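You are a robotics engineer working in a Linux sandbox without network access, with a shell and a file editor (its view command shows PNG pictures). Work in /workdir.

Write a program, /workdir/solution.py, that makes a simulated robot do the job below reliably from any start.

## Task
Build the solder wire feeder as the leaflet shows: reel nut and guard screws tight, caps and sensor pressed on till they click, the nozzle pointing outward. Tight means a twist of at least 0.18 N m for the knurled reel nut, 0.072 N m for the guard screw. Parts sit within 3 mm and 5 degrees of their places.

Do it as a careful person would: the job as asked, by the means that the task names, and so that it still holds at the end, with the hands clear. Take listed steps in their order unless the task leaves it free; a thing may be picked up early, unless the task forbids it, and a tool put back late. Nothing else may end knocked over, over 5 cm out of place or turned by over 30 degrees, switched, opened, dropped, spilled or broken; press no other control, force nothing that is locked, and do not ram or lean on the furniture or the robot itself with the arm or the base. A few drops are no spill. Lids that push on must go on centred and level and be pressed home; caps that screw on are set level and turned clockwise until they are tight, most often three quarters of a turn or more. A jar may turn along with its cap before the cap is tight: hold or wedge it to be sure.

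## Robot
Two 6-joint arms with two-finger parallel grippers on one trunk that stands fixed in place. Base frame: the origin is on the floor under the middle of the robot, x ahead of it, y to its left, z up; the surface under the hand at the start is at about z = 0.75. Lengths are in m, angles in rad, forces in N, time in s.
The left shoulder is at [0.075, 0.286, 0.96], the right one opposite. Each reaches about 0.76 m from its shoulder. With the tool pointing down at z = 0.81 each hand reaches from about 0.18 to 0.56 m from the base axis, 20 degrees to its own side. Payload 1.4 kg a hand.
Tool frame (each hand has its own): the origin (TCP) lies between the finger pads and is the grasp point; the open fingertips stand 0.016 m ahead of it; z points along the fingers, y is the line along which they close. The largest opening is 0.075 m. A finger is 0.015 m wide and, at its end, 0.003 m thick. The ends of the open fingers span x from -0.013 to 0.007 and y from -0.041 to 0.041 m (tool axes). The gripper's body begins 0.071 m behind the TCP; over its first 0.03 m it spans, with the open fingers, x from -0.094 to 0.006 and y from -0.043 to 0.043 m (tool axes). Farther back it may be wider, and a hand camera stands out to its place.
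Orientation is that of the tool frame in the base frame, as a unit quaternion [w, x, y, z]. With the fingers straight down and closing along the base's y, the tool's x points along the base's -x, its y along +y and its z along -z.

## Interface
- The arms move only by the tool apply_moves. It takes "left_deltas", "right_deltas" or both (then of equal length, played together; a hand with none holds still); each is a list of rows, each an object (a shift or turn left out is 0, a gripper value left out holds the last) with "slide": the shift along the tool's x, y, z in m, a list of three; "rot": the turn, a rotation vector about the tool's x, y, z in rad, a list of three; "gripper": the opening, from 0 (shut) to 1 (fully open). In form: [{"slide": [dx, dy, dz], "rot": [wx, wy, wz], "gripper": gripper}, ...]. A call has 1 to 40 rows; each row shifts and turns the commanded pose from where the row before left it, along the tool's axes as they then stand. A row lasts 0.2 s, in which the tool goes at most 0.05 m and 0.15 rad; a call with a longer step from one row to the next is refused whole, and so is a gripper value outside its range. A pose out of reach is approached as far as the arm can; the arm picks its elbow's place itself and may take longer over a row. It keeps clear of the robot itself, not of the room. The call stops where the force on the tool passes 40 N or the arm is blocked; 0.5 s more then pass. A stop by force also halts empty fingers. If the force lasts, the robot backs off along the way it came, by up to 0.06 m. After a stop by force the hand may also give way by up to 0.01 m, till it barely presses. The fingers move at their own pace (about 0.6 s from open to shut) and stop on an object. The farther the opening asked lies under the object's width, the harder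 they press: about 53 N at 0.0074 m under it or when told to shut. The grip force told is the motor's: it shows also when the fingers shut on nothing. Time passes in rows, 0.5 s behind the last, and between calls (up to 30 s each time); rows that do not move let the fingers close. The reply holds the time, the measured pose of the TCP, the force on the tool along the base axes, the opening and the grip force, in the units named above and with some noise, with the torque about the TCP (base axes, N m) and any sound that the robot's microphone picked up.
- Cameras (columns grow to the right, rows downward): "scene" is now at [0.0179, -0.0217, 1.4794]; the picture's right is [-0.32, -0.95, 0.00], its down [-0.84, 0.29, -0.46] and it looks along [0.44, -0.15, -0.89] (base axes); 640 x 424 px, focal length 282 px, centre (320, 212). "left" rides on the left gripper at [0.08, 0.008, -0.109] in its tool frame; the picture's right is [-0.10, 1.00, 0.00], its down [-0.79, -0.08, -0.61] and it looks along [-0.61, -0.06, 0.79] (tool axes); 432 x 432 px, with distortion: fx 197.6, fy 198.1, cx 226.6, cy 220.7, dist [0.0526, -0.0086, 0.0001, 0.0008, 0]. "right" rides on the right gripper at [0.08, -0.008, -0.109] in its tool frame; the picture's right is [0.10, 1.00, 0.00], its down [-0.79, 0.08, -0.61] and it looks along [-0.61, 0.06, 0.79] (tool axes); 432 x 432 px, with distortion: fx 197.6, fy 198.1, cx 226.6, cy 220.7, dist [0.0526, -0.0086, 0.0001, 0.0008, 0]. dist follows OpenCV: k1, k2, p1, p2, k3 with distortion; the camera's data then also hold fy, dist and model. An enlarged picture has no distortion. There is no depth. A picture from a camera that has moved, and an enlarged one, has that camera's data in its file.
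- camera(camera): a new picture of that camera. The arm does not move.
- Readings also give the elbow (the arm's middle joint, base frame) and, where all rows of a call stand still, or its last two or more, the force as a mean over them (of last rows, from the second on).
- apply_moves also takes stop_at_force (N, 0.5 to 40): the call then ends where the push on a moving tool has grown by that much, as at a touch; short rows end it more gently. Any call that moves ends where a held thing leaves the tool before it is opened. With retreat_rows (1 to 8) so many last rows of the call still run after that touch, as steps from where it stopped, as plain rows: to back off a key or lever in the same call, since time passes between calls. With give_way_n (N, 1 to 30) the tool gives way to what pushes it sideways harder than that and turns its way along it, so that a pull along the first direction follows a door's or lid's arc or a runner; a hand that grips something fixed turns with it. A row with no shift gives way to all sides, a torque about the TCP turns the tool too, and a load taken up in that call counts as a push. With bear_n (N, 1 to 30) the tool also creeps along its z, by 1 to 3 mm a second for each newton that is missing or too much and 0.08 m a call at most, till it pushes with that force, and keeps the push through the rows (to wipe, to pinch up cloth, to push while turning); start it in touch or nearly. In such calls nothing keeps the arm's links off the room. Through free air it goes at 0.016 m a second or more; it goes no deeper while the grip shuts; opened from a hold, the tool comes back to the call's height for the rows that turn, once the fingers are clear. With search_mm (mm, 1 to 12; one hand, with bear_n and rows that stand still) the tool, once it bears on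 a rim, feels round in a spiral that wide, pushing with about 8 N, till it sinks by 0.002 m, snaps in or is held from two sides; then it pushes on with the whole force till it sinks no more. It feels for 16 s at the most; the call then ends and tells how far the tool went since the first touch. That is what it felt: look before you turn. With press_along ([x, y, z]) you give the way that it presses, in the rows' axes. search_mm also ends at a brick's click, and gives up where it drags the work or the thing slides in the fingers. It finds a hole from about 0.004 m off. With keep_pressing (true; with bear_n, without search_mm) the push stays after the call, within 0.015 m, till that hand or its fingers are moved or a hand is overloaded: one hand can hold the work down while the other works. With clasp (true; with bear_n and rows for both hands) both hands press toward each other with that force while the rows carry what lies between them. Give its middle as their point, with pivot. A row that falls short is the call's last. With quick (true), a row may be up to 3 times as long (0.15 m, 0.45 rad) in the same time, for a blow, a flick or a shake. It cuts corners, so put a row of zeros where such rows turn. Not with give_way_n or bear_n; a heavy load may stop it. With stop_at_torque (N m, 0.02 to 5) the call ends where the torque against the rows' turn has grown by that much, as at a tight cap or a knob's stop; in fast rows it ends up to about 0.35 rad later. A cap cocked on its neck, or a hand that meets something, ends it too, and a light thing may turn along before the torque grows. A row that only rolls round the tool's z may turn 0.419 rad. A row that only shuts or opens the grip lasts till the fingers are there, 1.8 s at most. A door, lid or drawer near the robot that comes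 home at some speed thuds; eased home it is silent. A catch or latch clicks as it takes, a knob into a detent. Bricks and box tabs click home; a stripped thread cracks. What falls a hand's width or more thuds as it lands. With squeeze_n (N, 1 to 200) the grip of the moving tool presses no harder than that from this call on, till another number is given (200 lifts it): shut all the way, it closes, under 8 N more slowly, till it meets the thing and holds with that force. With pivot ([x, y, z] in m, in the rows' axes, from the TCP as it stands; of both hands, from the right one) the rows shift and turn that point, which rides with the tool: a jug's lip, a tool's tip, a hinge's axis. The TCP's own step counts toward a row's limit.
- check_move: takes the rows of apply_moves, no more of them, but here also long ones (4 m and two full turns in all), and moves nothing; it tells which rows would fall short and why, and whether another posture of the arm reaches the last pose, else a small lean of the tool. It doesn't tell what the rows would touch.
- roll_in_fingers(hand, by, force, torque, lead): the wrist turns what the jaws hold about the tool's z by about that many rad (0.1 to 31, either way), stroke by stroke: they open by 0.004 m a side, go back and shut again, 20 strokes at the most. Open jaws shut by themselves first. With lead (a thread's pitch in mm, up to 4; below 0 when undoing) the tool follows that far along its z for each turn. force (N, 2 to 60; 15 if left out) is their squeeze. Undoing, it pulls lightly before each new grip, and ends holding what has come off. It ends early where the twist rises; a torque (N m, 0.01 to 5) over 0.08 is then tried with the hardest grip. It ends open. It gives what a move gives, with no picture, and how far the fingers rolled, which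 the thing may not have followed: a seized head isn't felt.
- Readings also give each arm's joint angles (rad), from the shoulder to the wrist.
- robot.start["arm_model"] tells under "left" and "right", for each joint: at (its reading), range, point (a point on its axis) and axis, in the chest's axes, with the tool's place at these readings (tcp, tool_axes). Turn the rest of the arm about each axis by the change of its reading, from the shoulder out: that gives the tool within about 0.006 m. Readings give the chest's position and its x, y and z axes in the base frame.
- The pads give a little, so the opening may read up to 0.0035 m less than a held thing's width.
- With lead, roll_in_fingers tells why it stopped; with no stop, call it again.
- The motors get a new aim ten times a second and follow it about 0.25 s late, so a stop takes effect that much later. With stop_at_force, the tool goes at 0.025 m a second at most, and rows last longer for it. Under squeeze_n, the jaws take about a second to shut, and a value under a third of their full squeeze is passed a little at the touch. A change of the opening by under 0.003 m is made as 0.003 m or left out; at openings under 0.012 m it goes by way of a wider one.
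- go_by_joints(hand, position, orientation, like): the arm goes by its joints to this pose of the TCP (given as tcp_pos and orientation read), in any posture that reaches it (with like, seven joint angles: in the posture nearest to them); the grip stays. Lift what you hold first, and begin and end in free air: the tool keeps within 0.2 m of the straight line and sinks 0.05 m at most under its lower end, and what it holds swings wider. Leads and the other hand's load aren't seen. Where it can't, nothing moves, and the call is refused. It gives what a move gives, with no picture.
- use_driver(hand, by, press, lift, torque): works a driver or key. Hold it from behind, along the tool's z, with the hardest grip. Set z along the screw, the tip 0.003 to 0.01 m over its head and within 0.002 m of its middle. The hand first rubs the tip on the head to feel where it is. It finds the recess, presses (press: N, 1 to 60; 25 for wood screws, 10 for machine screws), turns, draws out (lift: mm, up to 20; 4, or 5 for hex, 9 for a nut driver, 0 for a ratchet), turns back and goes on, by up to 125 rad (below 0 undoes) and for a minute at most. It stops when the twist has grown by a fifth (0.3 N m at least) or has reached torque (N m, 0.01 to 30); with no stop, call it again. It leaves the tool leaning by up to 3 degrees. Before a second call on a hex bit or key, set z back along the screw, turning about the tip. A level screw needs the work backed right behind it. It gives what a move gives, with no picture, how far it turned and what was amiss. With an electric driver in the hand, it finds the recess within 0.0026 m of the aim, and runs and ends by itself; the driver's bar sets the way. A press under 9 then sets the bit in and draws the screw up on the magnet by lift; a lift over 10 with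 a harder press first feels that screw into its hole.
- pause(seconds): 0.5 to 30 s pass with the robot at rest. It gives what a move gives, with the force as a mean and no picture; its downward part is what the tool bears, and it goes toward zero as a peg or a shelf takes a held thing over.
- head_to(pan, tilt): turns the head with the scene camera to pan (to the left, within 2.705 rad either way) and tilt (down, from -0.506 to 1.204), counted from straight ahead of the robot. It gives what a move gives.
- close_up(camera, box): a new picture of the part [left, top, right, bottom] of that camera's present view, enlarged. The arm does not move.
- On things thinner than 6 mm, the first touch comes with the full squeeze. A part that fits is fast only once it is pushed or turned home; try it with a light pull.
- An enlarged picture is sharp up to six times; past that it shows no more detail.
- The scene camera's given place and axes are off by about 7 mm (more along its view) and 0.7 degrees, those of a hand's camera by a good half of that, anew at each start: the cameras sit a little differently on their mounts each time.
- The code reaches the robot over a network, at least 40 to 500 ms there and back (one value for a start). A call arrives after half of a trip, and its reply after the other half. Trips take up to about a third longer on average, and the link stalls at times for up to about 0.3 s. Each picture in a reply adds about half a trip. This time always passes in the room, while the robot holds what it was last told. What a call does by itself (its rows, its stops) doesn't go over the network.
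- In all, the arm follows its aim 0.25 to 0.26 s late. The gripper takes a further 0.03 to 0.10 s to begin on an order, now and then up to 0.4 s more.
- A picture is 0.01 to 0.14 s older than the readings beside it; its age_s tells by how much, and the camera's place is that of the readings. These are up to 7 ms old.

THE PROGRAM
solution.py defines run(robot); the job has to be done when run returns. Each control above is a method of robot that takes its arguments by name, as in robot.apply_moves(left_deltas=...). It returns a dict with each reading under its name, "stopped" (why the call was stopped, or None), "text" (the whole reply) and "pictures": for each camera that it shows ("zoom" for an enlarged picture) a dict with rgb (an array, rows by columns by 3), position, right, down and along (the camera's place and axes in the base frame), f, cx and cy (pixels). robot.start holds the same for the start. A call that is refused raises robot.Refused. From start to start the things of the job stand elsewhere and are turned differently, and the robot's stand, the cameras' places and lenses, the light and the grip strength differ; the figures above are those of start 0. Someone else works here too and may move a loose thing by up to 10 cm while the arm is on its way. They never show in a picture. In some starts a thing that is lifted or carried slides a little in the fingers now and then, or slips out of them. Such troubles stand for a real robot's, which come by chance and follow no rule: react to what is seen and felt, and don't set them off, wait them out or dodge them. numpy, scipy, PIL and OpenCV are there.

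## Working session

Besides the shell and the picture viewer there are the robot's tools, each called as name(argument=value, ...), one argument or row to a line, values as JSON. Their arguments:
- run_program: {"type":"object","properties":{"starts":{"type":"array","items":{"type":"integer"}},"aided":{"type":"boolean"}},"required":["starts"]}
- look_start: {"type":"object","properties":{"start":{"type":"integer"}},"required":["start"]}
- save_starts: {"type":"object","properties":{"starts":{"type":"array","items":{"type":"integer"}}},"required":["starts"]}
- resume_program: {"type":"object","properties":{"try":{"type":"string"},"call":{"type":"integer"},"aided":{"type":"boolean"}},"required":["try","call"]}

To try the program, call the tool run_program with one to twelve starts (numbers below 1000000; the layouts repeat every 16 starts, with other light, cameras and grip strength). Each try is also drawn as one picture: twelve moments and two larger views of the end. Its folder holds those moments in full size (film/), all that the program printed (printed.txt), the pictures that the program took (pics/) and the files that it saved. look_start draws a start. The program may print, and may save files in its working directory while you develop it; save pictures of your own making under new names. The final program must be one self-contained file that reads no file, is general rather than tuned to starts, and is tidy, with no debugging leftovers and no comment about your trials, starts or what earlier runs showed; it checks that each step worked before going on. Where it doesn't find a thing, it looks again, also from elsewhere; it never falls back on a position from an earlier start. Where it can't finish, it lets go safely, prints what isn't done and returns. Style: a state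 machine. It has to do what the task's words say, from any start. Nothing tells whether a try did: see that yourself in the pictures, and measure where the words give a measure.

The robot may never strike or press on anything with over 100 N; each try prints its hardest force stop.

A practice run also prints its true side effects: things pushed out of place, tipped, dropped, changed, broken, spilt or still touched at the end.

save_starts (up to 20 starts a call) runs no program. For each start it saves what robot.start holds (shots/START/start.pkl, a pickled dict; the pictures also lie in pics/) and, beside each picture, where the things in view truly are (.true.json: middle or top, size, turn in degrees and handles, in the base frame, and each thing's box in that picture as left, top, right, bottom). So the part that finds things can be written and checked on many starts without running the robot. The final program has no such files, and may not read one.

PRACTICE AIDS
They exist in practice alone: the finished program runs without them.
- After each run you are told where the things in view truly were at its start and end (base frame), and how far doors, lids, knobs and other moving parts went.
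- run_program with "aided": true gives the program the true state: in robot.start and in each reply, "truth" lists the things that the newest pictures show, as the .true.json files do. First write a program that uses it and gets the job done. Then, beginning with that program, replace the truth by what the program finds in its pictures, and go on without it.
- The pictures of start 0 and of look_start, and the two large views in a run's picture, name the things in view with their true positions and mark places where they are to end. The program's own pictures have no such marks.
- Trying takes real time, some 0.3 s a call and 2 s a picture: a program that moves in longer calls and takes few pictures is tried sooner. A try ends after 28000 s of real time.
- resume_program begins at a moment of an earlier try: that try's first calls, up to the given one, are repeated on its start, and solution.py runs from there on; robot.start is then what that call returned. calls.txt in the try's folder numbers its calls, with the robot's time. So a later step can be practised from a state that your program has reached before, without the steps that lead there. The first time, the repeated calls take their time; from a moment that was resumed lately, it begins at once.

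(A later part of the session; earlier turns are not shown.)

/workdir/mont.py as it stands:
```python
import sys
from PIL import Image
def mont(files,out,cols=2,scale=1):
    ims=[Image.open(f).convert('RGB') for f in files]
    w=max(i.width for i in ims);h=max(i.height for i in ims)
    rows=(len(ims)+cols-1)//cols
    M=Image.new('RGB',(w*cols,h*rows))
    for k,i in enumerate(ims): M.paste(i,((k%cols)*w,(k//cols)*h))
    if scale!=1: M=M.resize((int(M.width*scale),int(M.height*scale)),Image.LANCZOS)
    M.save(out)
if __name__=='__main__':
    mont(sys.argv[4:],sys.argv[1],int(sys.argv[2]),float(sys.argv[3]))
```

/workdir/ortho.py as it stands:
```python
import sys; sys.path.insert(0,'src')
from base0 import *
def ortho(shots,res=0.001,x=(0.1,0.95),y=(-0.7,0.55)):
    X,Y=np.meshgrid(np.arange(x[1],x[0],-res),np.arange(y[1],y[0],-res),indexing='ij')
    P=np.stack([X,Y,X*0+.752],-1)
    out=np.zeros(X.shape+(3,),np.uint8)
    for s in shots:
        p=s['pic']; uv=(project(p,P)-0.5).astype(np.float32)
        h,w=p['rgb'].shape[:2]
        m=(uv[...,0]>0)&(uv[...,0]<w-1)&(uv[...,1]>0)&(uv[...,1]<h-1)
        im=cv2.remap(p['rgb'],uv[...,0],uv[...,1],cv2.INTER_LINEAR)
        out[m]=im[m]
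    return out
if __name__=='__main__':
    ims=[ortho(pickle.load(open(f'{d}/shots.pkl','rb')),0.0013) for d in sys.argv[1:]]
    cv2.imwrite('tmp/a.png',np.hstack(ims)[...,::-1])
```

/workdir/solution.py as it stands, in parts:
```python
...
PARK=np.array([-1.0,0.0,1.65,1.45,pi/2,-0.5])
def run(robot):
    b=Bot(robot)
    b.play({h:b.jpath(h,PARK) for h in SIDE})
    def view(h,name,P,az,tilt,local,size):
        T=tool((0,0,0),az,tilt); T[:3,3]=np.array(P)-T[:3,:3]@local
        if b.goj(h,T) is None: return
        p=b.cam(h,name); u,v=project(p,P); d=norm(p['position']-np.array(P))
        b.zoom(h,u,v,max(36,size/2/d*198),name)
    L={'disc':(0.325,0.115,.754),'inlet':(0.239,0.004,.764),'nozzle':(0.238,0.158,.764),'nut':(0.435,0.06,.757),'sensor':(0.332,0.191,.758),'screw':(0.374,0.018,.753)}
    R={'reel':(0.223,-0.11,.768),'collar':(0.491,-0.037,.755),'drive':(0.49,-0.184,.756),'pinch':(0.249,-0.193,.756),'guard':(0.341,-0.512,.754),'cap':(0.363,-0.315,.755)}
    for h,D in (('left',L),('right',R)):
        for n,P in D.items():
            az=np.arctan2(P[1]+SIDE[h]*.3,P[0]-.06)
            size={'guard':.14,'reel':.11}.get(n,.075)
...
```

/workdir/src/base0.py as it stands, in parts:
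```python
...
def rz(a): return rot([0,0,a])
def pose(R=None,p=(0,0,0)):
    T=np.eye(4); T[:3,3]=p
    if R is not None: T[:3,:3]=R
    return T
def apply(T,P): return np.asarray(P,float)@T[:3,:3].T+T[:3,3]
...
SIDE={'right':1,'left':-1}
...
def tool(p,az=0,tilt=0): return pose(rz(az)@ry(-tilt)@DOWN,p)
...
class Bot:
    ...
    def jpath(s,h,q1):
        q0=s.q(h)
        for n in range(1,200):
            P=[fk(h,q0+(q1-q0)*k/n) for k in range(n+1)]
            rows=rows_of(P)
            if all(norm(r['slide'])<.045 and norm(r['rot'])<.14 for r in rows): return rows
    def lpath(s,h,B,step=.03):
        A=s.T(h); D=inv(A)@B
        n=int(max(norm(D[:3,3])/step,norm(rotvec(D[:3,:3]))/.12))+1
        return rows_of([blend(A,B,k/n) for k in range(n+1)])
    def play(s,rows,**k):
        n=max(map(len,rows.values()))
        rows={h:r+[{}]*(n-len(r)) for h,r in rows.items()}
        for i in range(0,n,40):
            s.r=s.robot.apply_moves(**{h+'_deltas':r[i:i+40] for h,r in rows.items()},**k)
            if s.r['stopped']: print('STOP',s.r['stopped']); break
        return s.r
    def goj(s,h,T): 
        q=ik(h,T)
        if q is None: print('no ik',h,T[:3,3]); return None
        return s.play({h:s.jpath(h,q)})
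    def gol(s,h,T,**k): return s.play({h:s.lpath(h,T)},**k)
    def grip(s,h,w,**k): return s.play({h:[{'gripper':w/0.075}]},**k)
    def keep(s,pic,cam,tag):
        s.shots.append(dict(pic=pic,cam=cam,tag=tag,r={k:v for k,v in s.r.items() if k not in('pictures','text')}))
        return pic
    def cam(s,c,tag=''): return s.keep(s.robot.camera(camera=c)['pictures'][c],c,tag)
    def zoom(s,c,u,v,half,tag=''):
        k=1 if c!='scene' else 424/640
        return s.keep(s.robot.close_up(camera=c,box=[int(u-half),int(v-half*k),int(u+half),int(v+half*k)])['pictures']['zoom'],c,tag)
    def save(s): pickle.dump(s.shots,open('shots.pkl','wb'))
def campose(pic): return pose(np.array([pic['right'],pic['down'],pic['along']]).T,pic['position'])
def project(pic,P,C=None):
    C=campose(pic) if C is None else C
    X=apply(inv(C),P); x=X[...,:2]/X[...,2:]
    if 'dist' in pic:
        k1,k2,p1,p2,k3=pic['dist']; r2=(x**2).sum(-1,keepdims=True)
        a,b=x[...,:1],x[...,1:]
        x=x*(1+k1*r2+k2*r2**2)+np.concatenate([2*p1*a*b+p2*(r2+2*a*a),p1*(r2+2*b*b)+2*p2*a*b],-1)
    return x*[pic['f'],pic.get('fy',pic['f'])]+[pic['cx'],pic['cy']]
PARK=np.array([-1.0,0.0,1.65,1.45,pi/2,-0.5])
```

View /workdir/tmp/a.png

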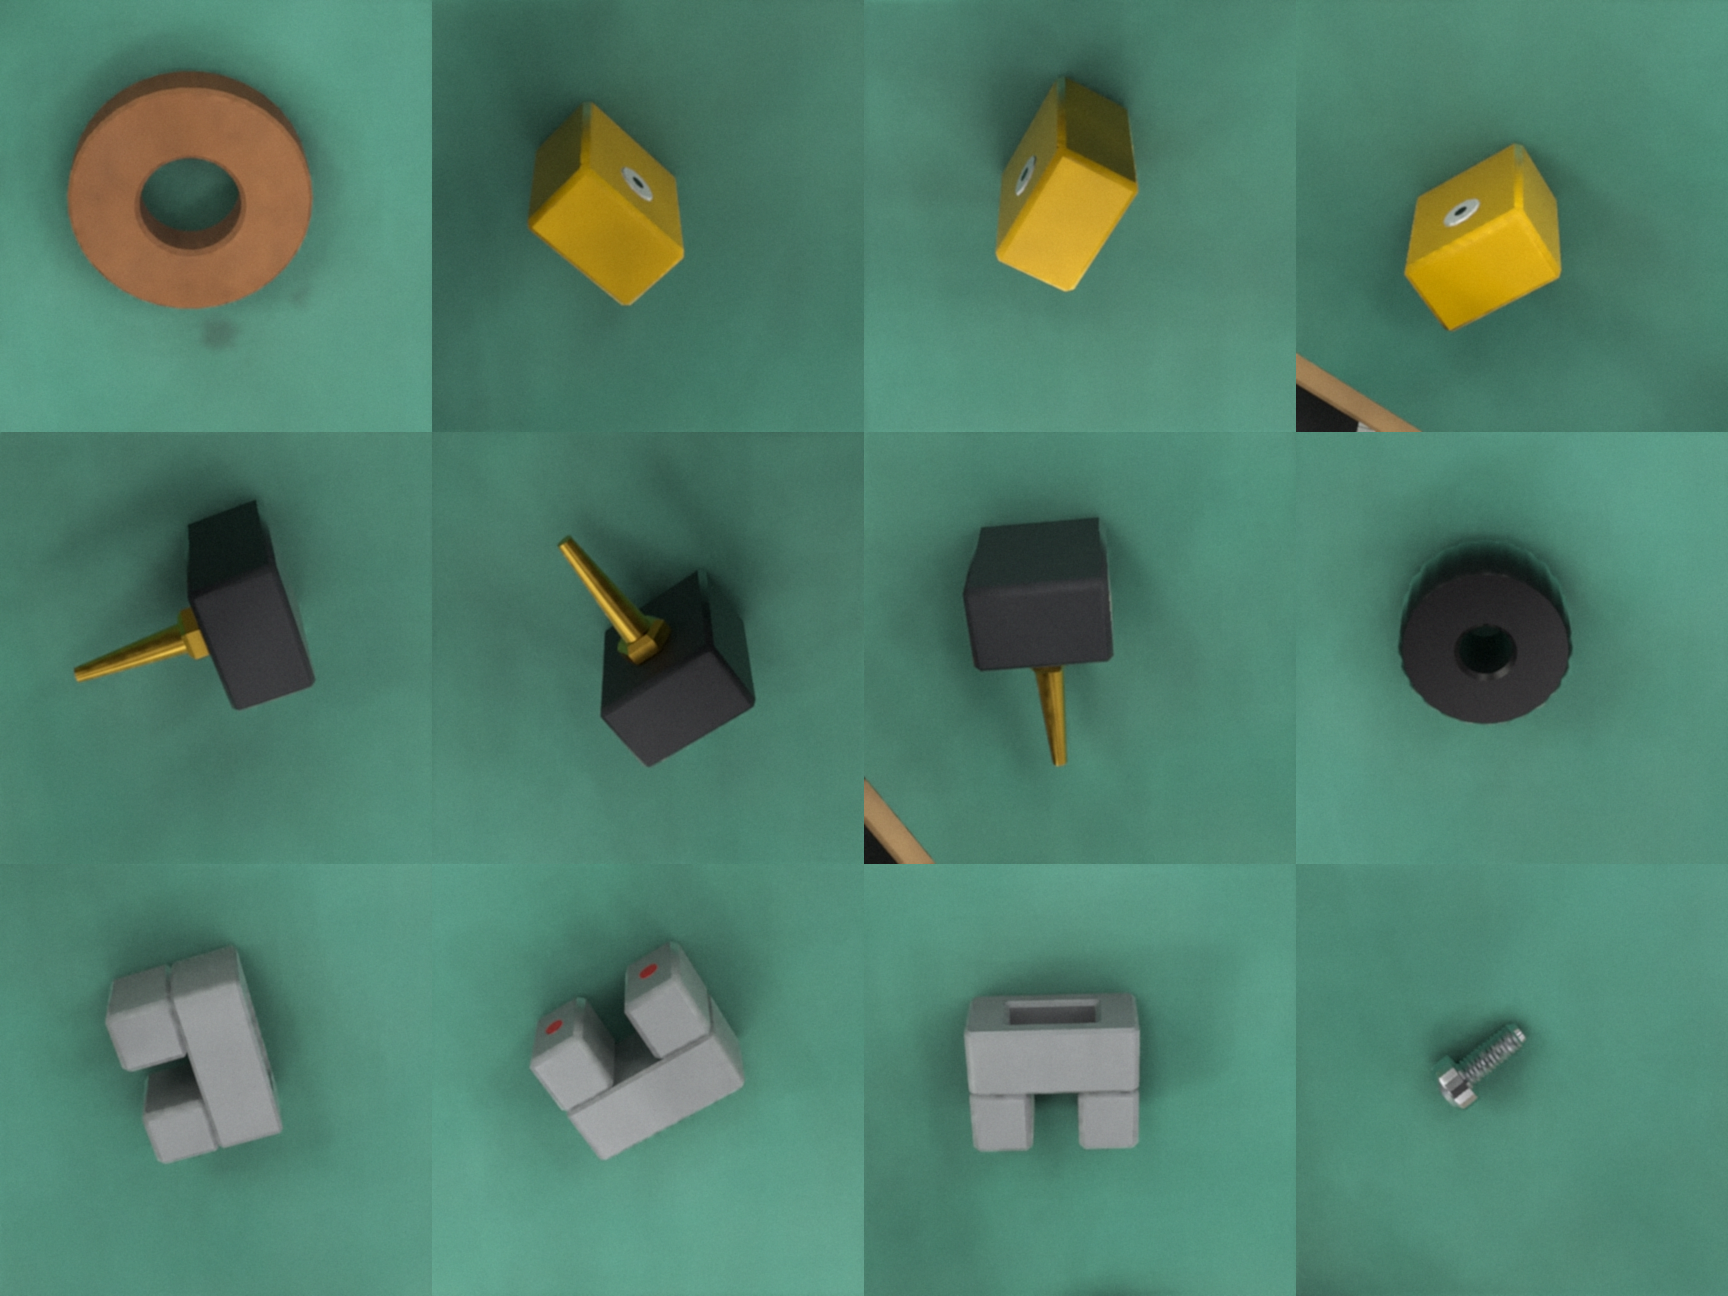

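View /workdir/tmp/b.png

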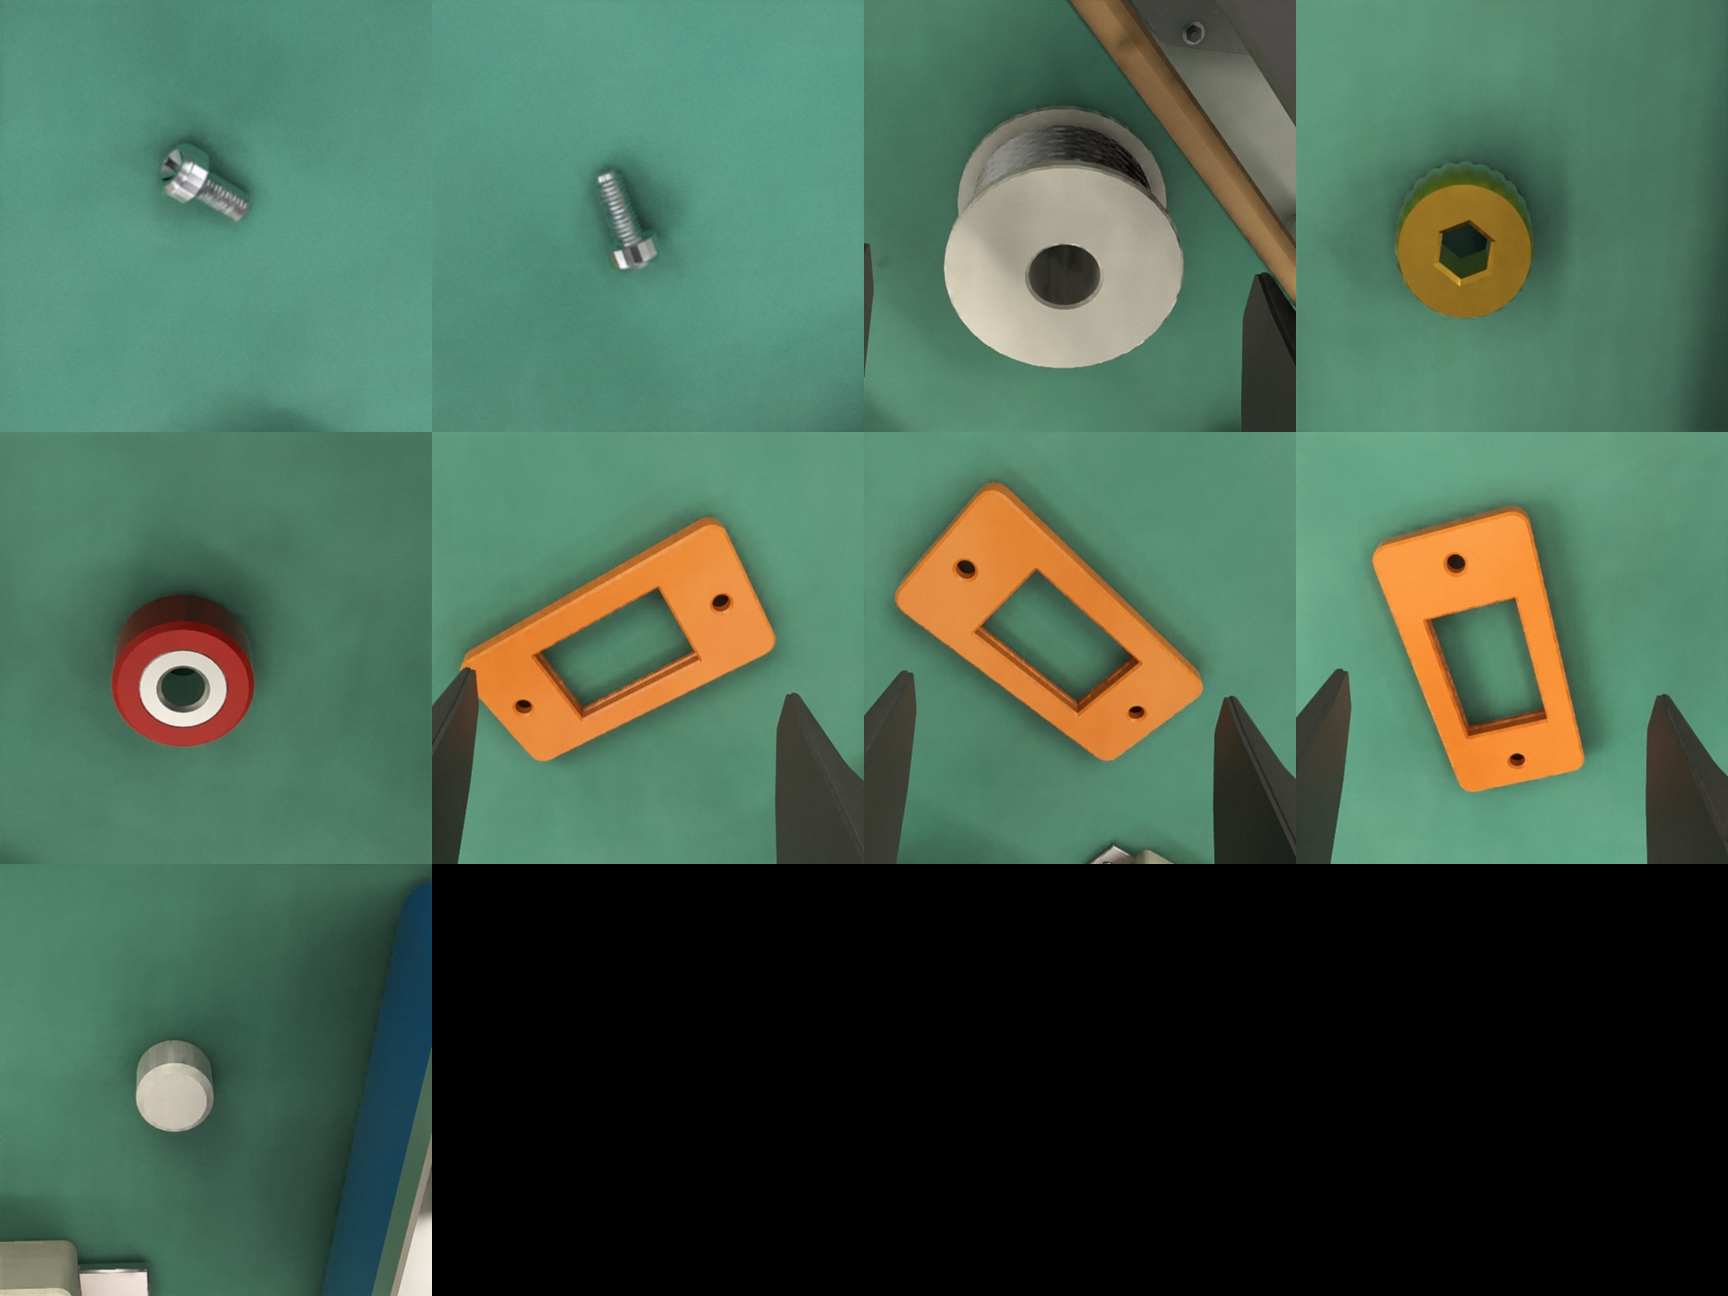

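```bash
cd /workdir; python3 - <<'E'
s=open('src/base0.py').read()
s=s.replace("""        return s.keep(s.robot.close_up(""","""        W,H=(432,432) if c!='scene' else (640,424)
        u=np.clip(u,half,W-half); v=np.clip(v,half*k,H-half*k)
        return s.keep(s.robot.close_up(""")
s+='''
def run(robot):
    b=Bot(robot)
    try: main(b,robot)
    finally: b.save()
'''
open('src/base0.py','w').write(s)
E
cat > exp.py <<'E'
def main(b,robot):
    b.play({h:b.jpath(h,PARK) for h in SIDE})
    C=pose(rz(radians(-96)),(0.388,-0.169,0.75))
    h='right'
    for az,tilt,loc in ((0.3,0,(0.02,0,.13)),(1.7,0,(0.02,0,.13)),(-1.4,0,(0.02,0,.13)),(0.1,0.6,(0.05,0,.11))):
        P=apply(C,(0,0,.05))
        T=tool((0,0,0),az,tilt); T[:3,3]=P-T[:3,:3]@loc
        b.grip(h,0)
        if b.goj(h,T) is None: continue
        p=b.cam(h,'chassis')
        u,v=project(p,P); b.zoom(h,u,v,125,'chassis')
        for X in ((.046,0,.055),(-.075,0,.075),(-.005,0,.04)):
            u,v=project(p,apply(C,X)); b.zoom(h,u,v,50,'chassis')
    b.grip(h,.075)
    b.r=robot.head_to(pan=0,tilt=1.0)
    for q in ([0.6,-0.3,1.9,0.3,1.0,1.5],[0.6,-0.3,1.9,0.3,1.0,0.],[0.6,-0.3,1.9,0.3,1.0,-1.5]):
        b.play({h:b.jpath(h,np.array(q))})
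        p=b.cam('scene','grip'); u,v=project(p,apply(b.T(h),(0,0,-.07))); b.zoom('scene',u,v,110,'grip')
        u,v=project(p,apply(b.T(h),(0,0,-.01))); b.zoom('scene',u,v,53,'grip')
    S=apply(C,(-.075,0,.075))
    b.goj(h,tool(S+(0,0,.08),0.6)); b.grip(h,.04)
    b.gol(h,tool(S,0.6)); b.gol(h,tool(S,0.6))
    b.zoom(h,226,210,60,'spindle')
    r=b.grip(h,0); print(r['right_gripper_width'],r['right_grip_force'],robot.pause(seconds=1)['right_ft_force'])
    for k in range(4):
        b.play({h:[{'slide':[0,0,-.01]},{},{},{}]}); print(b.r['right_tcp_pos'],b.r['right_mean force'],b.r['right_torque'])
    p=b.cam('scene','lift'); u,v=project(p,C[:3,3]); b.zoom('scene',u,v,70,'lift')
    b.gol(h,tool(S+(0,0,.01),0.6))
    for k in range(4):
        b.play({h:b.lpath(h,pose(None,(0,.02,0))@b.T(h),.005)+[{}]*3}); print(b.r['right_tcp_pos'],b.r['right_mean force'],b.r['right_torque'])
    T=b.T(h); T[2,3]=S[2]; b.gol(h,T)
    b.grip(h,.04); b.gol(h,pose(None,(0,0,.08))@b.T(h))
E
cat src/base0.py exp.py > solution.py
```

```text
(no output)
```

run_program(
  starts=[13],
)

```text
start 13: the program ran to its end; ended at 83 s after 64 calls; force stops 0; side effects: none; picture: runs/008_start13/film.png
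truly, at the start (base frame, m): feeder chassis middle [0.388, -0.169, 0.806], turned -96.0 degrees; brake disc middle [0.325, 0.115, 0.754], turned -39.0 degrees; solder wire reel middle [0.223, -0.11, 0.768], turned 26.0 degrees; reel collar middle [0.491, -0.037, 0.755], turned 92.0 degrees; drive roller middle [0.49, -0.184, 0.756], turned -105.0 degrees; pinch roller middle [0.249, -0.193, 0.756], turned 131.0 degrees; inlet guide middle [0.239, 0.004, 0.764], turned 69.0 degrees; outlet nozzle middle [0.238, 0.158, 0.764], turned -115.0 degrees; roller guard middle [0.341, -0.512, 0.754], turned -5.0 degrees; knurled reel nut middle [0.435, 0.06, 0.757], turned -168.0 degrees; roller cap middle [0.363, -0.315, 0.755], turned -171.0 degrees; roller cap middle [0.281, -0.328, 0.755], turned 103.0 degrees; wire sensor middle [0.332, 0.191, 0.758], turned 78.0 degrees; guard screw middle [0.374, 0.018, 0.753], turned 128.0 degrees; guard screw middle [0.314, -0.371, 0.753], turned 82.0 degrees; electric cross screwdriver middle [0.514, -0.37, 0.909], turned -90.0 degrees
truly, at the end (base frame, m): feeder chassis middle [0.401, -0.1, 0.809], turned -89.0 degrees; brake disc middle [0.325, 0.115, 0.754], turned -39.0 degrees; solder wire reel middle [0.223, -0.11, 0.768], turned 26.0 degrees; reel collar middle [0.491, -0.037, 0.755], turned 92.0 degrees; drive roller middle [0.49, -0.184, 0.756], turned -105.0 degrees; pinch roller middle [0.249, -0.193, 0.756], turned 131.0 degrees; inlet guide middle [0.239, 0.004, 0.764], turned 69.0 degrees; outlet nozzle middle [0.238, 0.158, 0.764], turned -115.0 degrees; roller guard middle [0.341, -0.512, 0.754], turned -5.0 degrees; knurled reel nut middle [0.435, 0.06, 0.757], turned -168.0 degrees; roller cap middle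 [0.363, -0.315, 0.755], turned -171.0 degrees; roller cap middle [0.281, -0.328, 0.755], turned 103.0 degrees; wire sensor middle [0.332, 0.191, 0.758], turned 78.0 degrees; guard screw middle [0.372, 0.018, 0.754], turned 163.0 degrees; feeder leaflet middle [0.651, 0.002, 0.883], turned -97.0 degrees; electric cross screwdriver middle [0.514, -0.37, 0.909], turned -90.0 degrees
truly, parts that move: way bar (green end pushed in: it drives in; red: o slides from -5 (shut) to 5 (open) mm: 5 at the start, 5 to 5 on the way, 5 at the end; electric cross screwdriver shaft turns from 0 (shut) to 360 (open) degrees: -0 at the start, -0 to -0 on the way, -0 at the end
0.0158 57.6 [-2.5, 0.1, 0.1]
[0.3958, -0.093, 0.8278] [-3.31, -1.97, -10.08] [-0.06, -0.05, -0.14]
[0.395, -0.0933, 0.8344] [-0.55, -1.66, -14.15] [0.32, 0.04, -0.15]
[0.3941, -0.0908, 0.8447] [-0.78, -1.41, -14.77] [0.45, 0.19, -0.15]
[0.3945, -0.0888, 0.8535] [-0.06, -0.82, -14.98] [0.48, 0.17, -0.13]
[0.3957, -0.077, 0.8379] [-6.07, -5.25, -12.17] [0.42, 0.2, -0.09]
[0.3959, -0.0608, 0.839] [-6.02, -6.6, -11.96] [0.31, 0.22, -0.04]
[0.3961, -0.0424, 0.8388] [-5.14, -6.48, -11.57] [0.23, 0.25, 0.04]
[0.3979, -0.0224, 0.8387] [-5.2, -6.97, -11.64] [0.23, 0.21, 0.06]
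```

```bash
cd /workdir; ls runs/008_start13/pics/*zoom.png | xargs -n1 basename | tr '\n' ' '; python3 mont.py tmp/a.png 4 1 $(ls runs/008_start13/pics/*zoom.png | head -16);  python3 mont.py tmp/b.png 2 1 $(ls runs/008_start13/pics/*zoom.png | tail -n +17)
```

```text
006_zoom.png 007_zoom.png 008_zoom.png 009_zoom.png 014_zoom.png 015_zoom.png 016_zoom.png 017_zoom.png 022_zoom.png 023_zoom.png 024_zoom.png 025_zoom.png 030_zoom.png 031_zoom.png 032_zoom.png 033_zoom.png 039_zoom.png 040_zoom.png 043_zoom.png 044_zoom.png 047_zoom.png 048_zoom.png 054_zoom.png 064_zoom.png 
```

View /workdir/tmp/a.png

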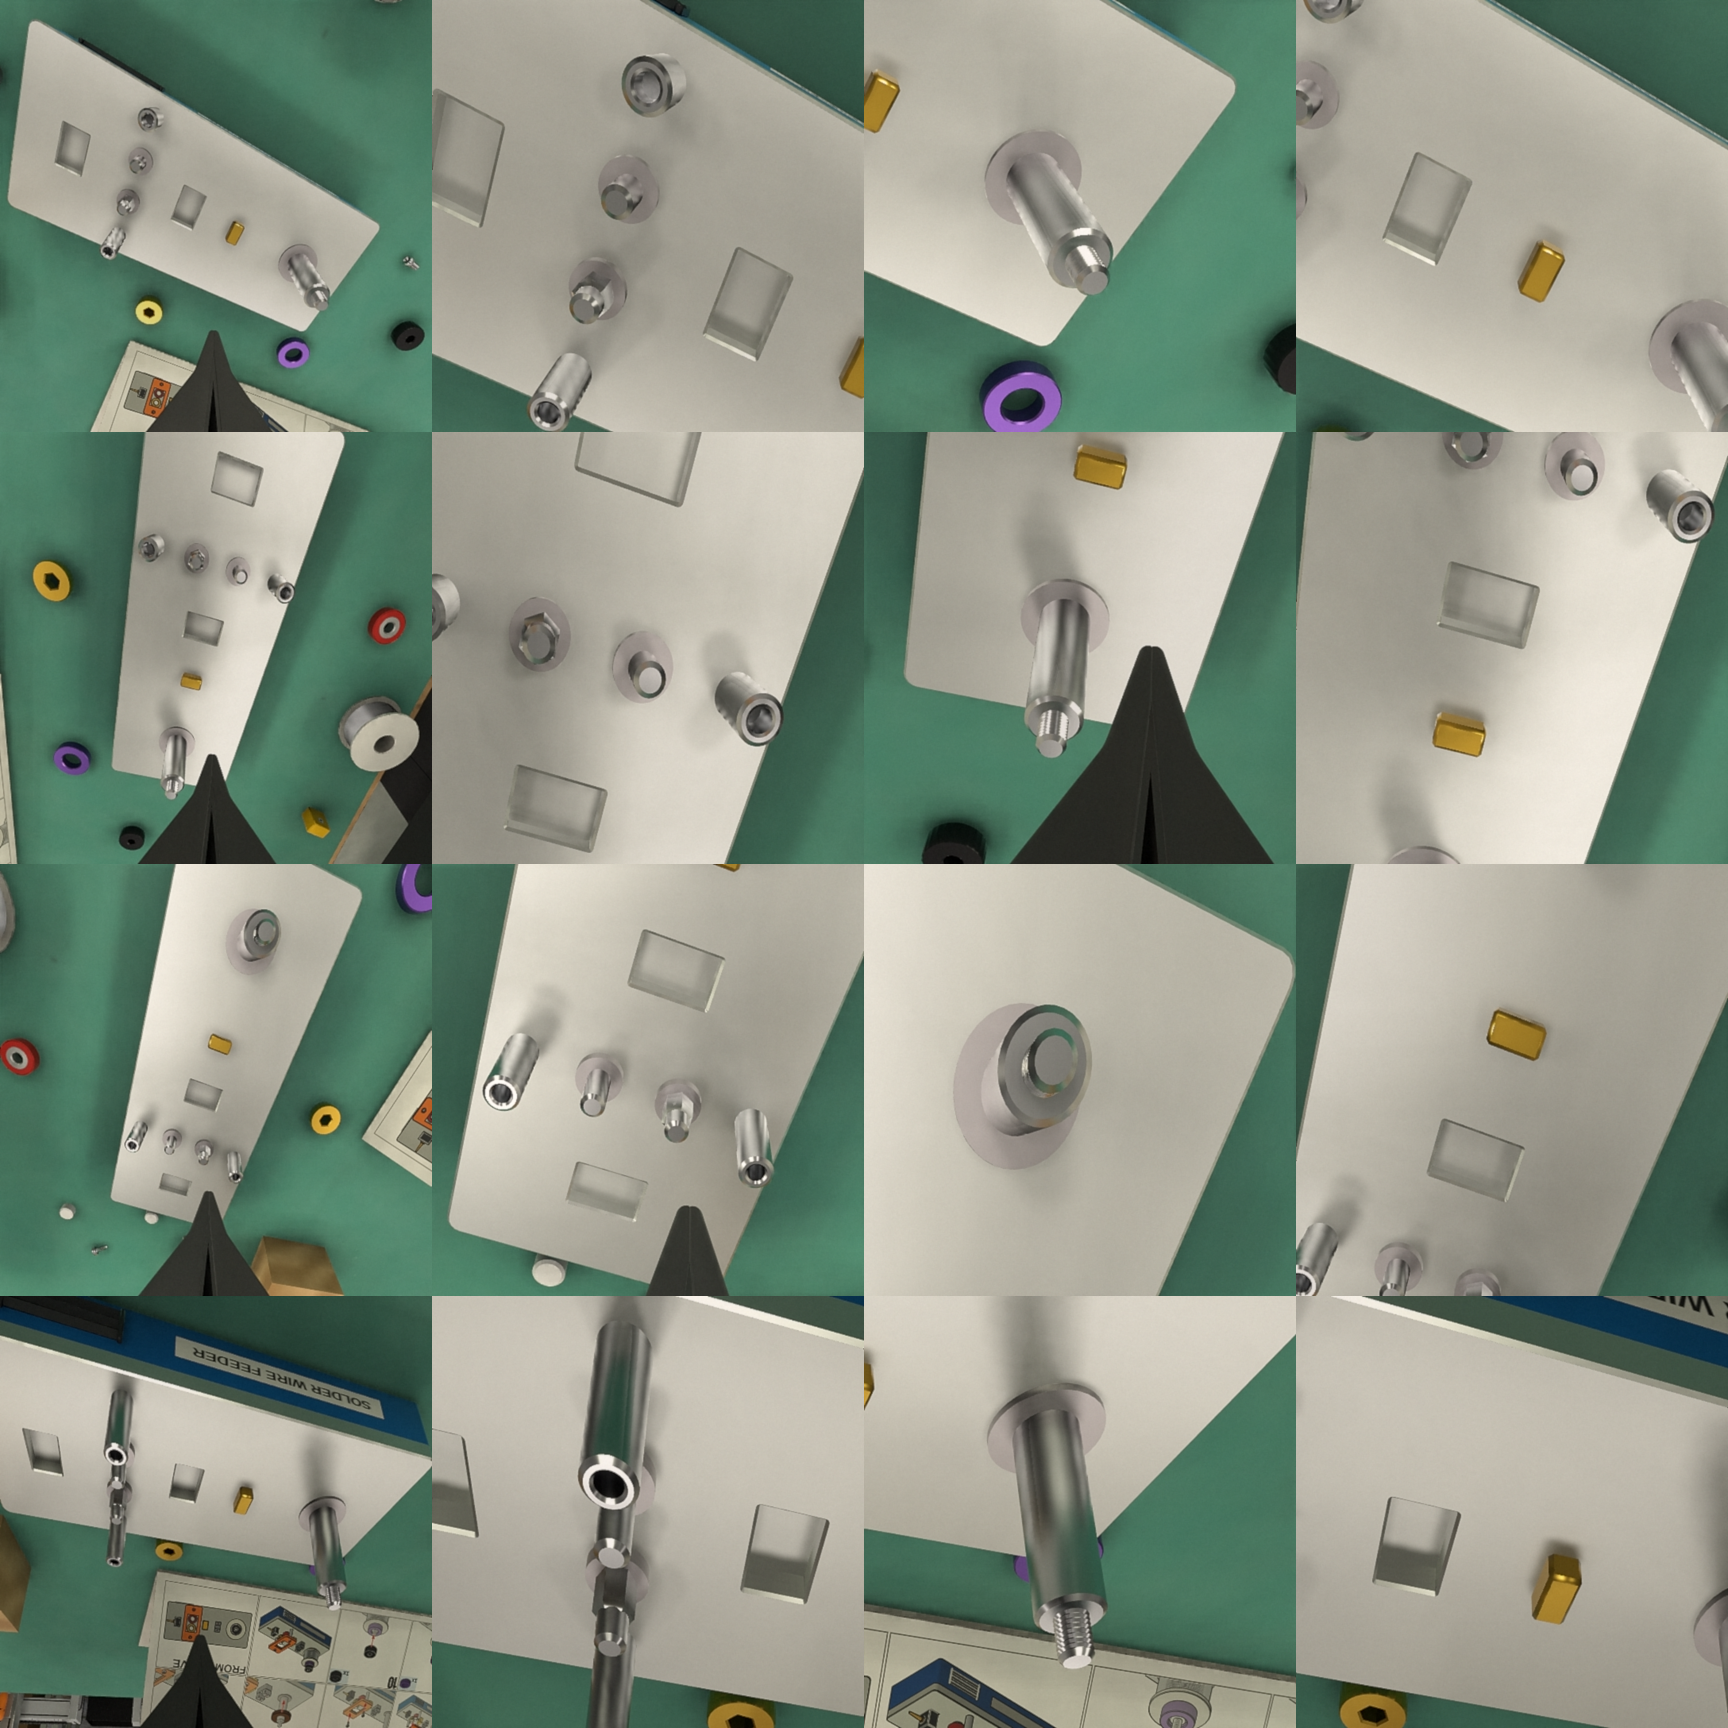

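View /workdir/tmp/b.png

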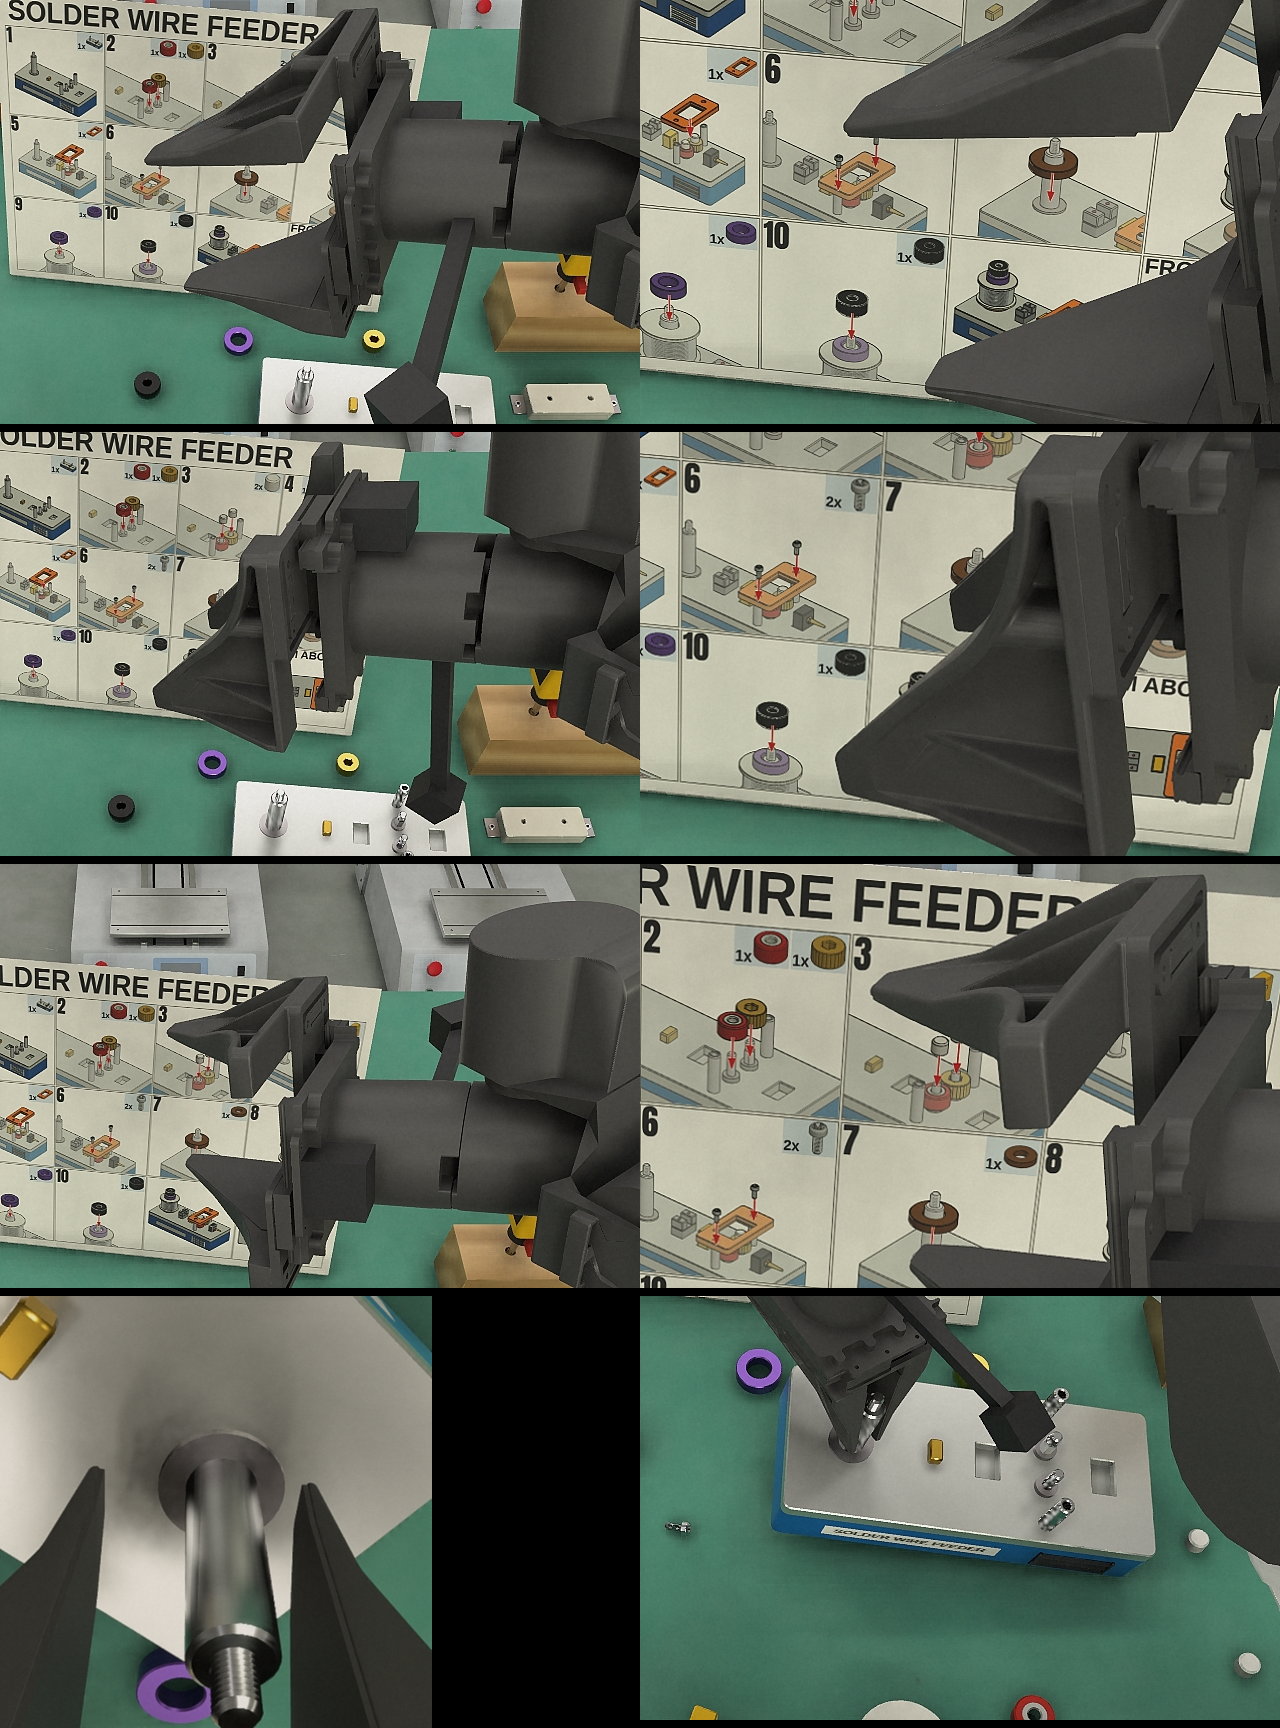

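```bash
cd /workdir
python3 - <<'E'
import sys; sys.path.insert(0,'src')
from base0 import *
S=pickle.load(open('runs/008_start13/shots.pkl','rb'))
g=[s for s in S if s['tag']=='grip']
def T(r,h='right'):
    w,x,y,z=r[h+'_orientation']; return pose(Rotation.from_quat([x,y,z,w]).as_matrix(),r[h+'_tcp_pos'])
def bp(s,uv,y):
    p=s['pic']; C=inv(T(s['r']))@campose(p)
    d=C[:3,:3]@np.array([(uv[0]-p['cx'])/p['f'],(uv[1]-p['cy'])/p['f'],1]); o=C[:3,3]
    return o+d*(y-o[1])/d[1]
s=g[5]; C=inv(T(s['r']))@campose(s['pic']); print(C[:3,3])
y=np.sign(C[1,3])*0.0375
for uv in [(196,322),(203,362),(222,288),(290,240),(345,195),(372,140),(378,20),(250,385),(330,424)]:
    print(uv,np.round(bp(s,uv,y)*1000,1))
s=g[4]
for uv in [(153,258),(157,280),(200,215),(235,180),(243,115),(250,320),(290,322)]:
    print(uv,np.round(bp(s,uv,y)*1000,1))
for uv in [(405,358),(440,345),(466,362),(462,385),(437,400),(410,388),(442,240)]:
    print('cam',uv,np.round(bp(s,uv,-0.008)*1000,1))
for uv in [(310,20),(340,20),(420,65),(420,100),(320,280),(350,270),(360,230),(480,235),(480,110)]:
    print('body',uv,np.round(bp(s,uv,0.0)*1000,1))
E
```

```text
[-0.23343016  0.32417031 -0.1796184 ]
(196, 322) [10.1 37.5 11.1]
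(203, 362) [23.2 37.5 11.9]
(222, 288) [-1.8 37.5  1.2]
(290, 240) [-18.5  37.5 -20. ]
(345, 195) [-32.6  37.5 -36.1]
(372, 140) [-47.5  37.5 -44.6]
(378, 20) [-76.1  37.5 -49.8]
(250, 385) [28.8 37.5 -0.6]
(330, 424) [ 38.1  37.5 -21.6]
(153, 258) [11.3 37.5 11.3]
(157, 280) [26.4 37.5 12.2]
(200, 215) [-19.7  37.5 -21.2]
(235, 180) [-41.4  37.5 -42.5]
(243, 115) [-74.3  37.5 -50.7]
(250, 320) [ 45.1  37.5 -39.3]
(290, 322) [ 42.   37.5 -61.7]
cam (405, 358) [  99.7   -8.  -110.6]
cam (440, 345) [  85.2   -8.  -129.5]
cam (466, 362) [  95.    -8.  -143.7]
cam (462, 385) [ 113.6   -8.  -142.7]
cam (437, 400) [ 129.9   -8.  -129.5]
cam (410, 388) [ 123.8   -8.  -113.9]
cam (442, 240) [  14.    -8.  -127.6]
body (310, 20) [-99.4   0.  -70.3]
body (340, 20) [-99.3   0.  -83.2]
body (420, 65) [ -80.2    0.  -116.4]
body (420, 100) [ -64.5   -0.  -116.7]
body (320, 280) [ 43.2   0.  -66.2]
body (350, 270) [ 33.7   0.  -83.1]
body (360, 230) [  7.2   0.  -89. ]
body (480, 235) [   2.9    0.  -145.9]
body (480, 110) [ -60.9    0.  -141.4]
```

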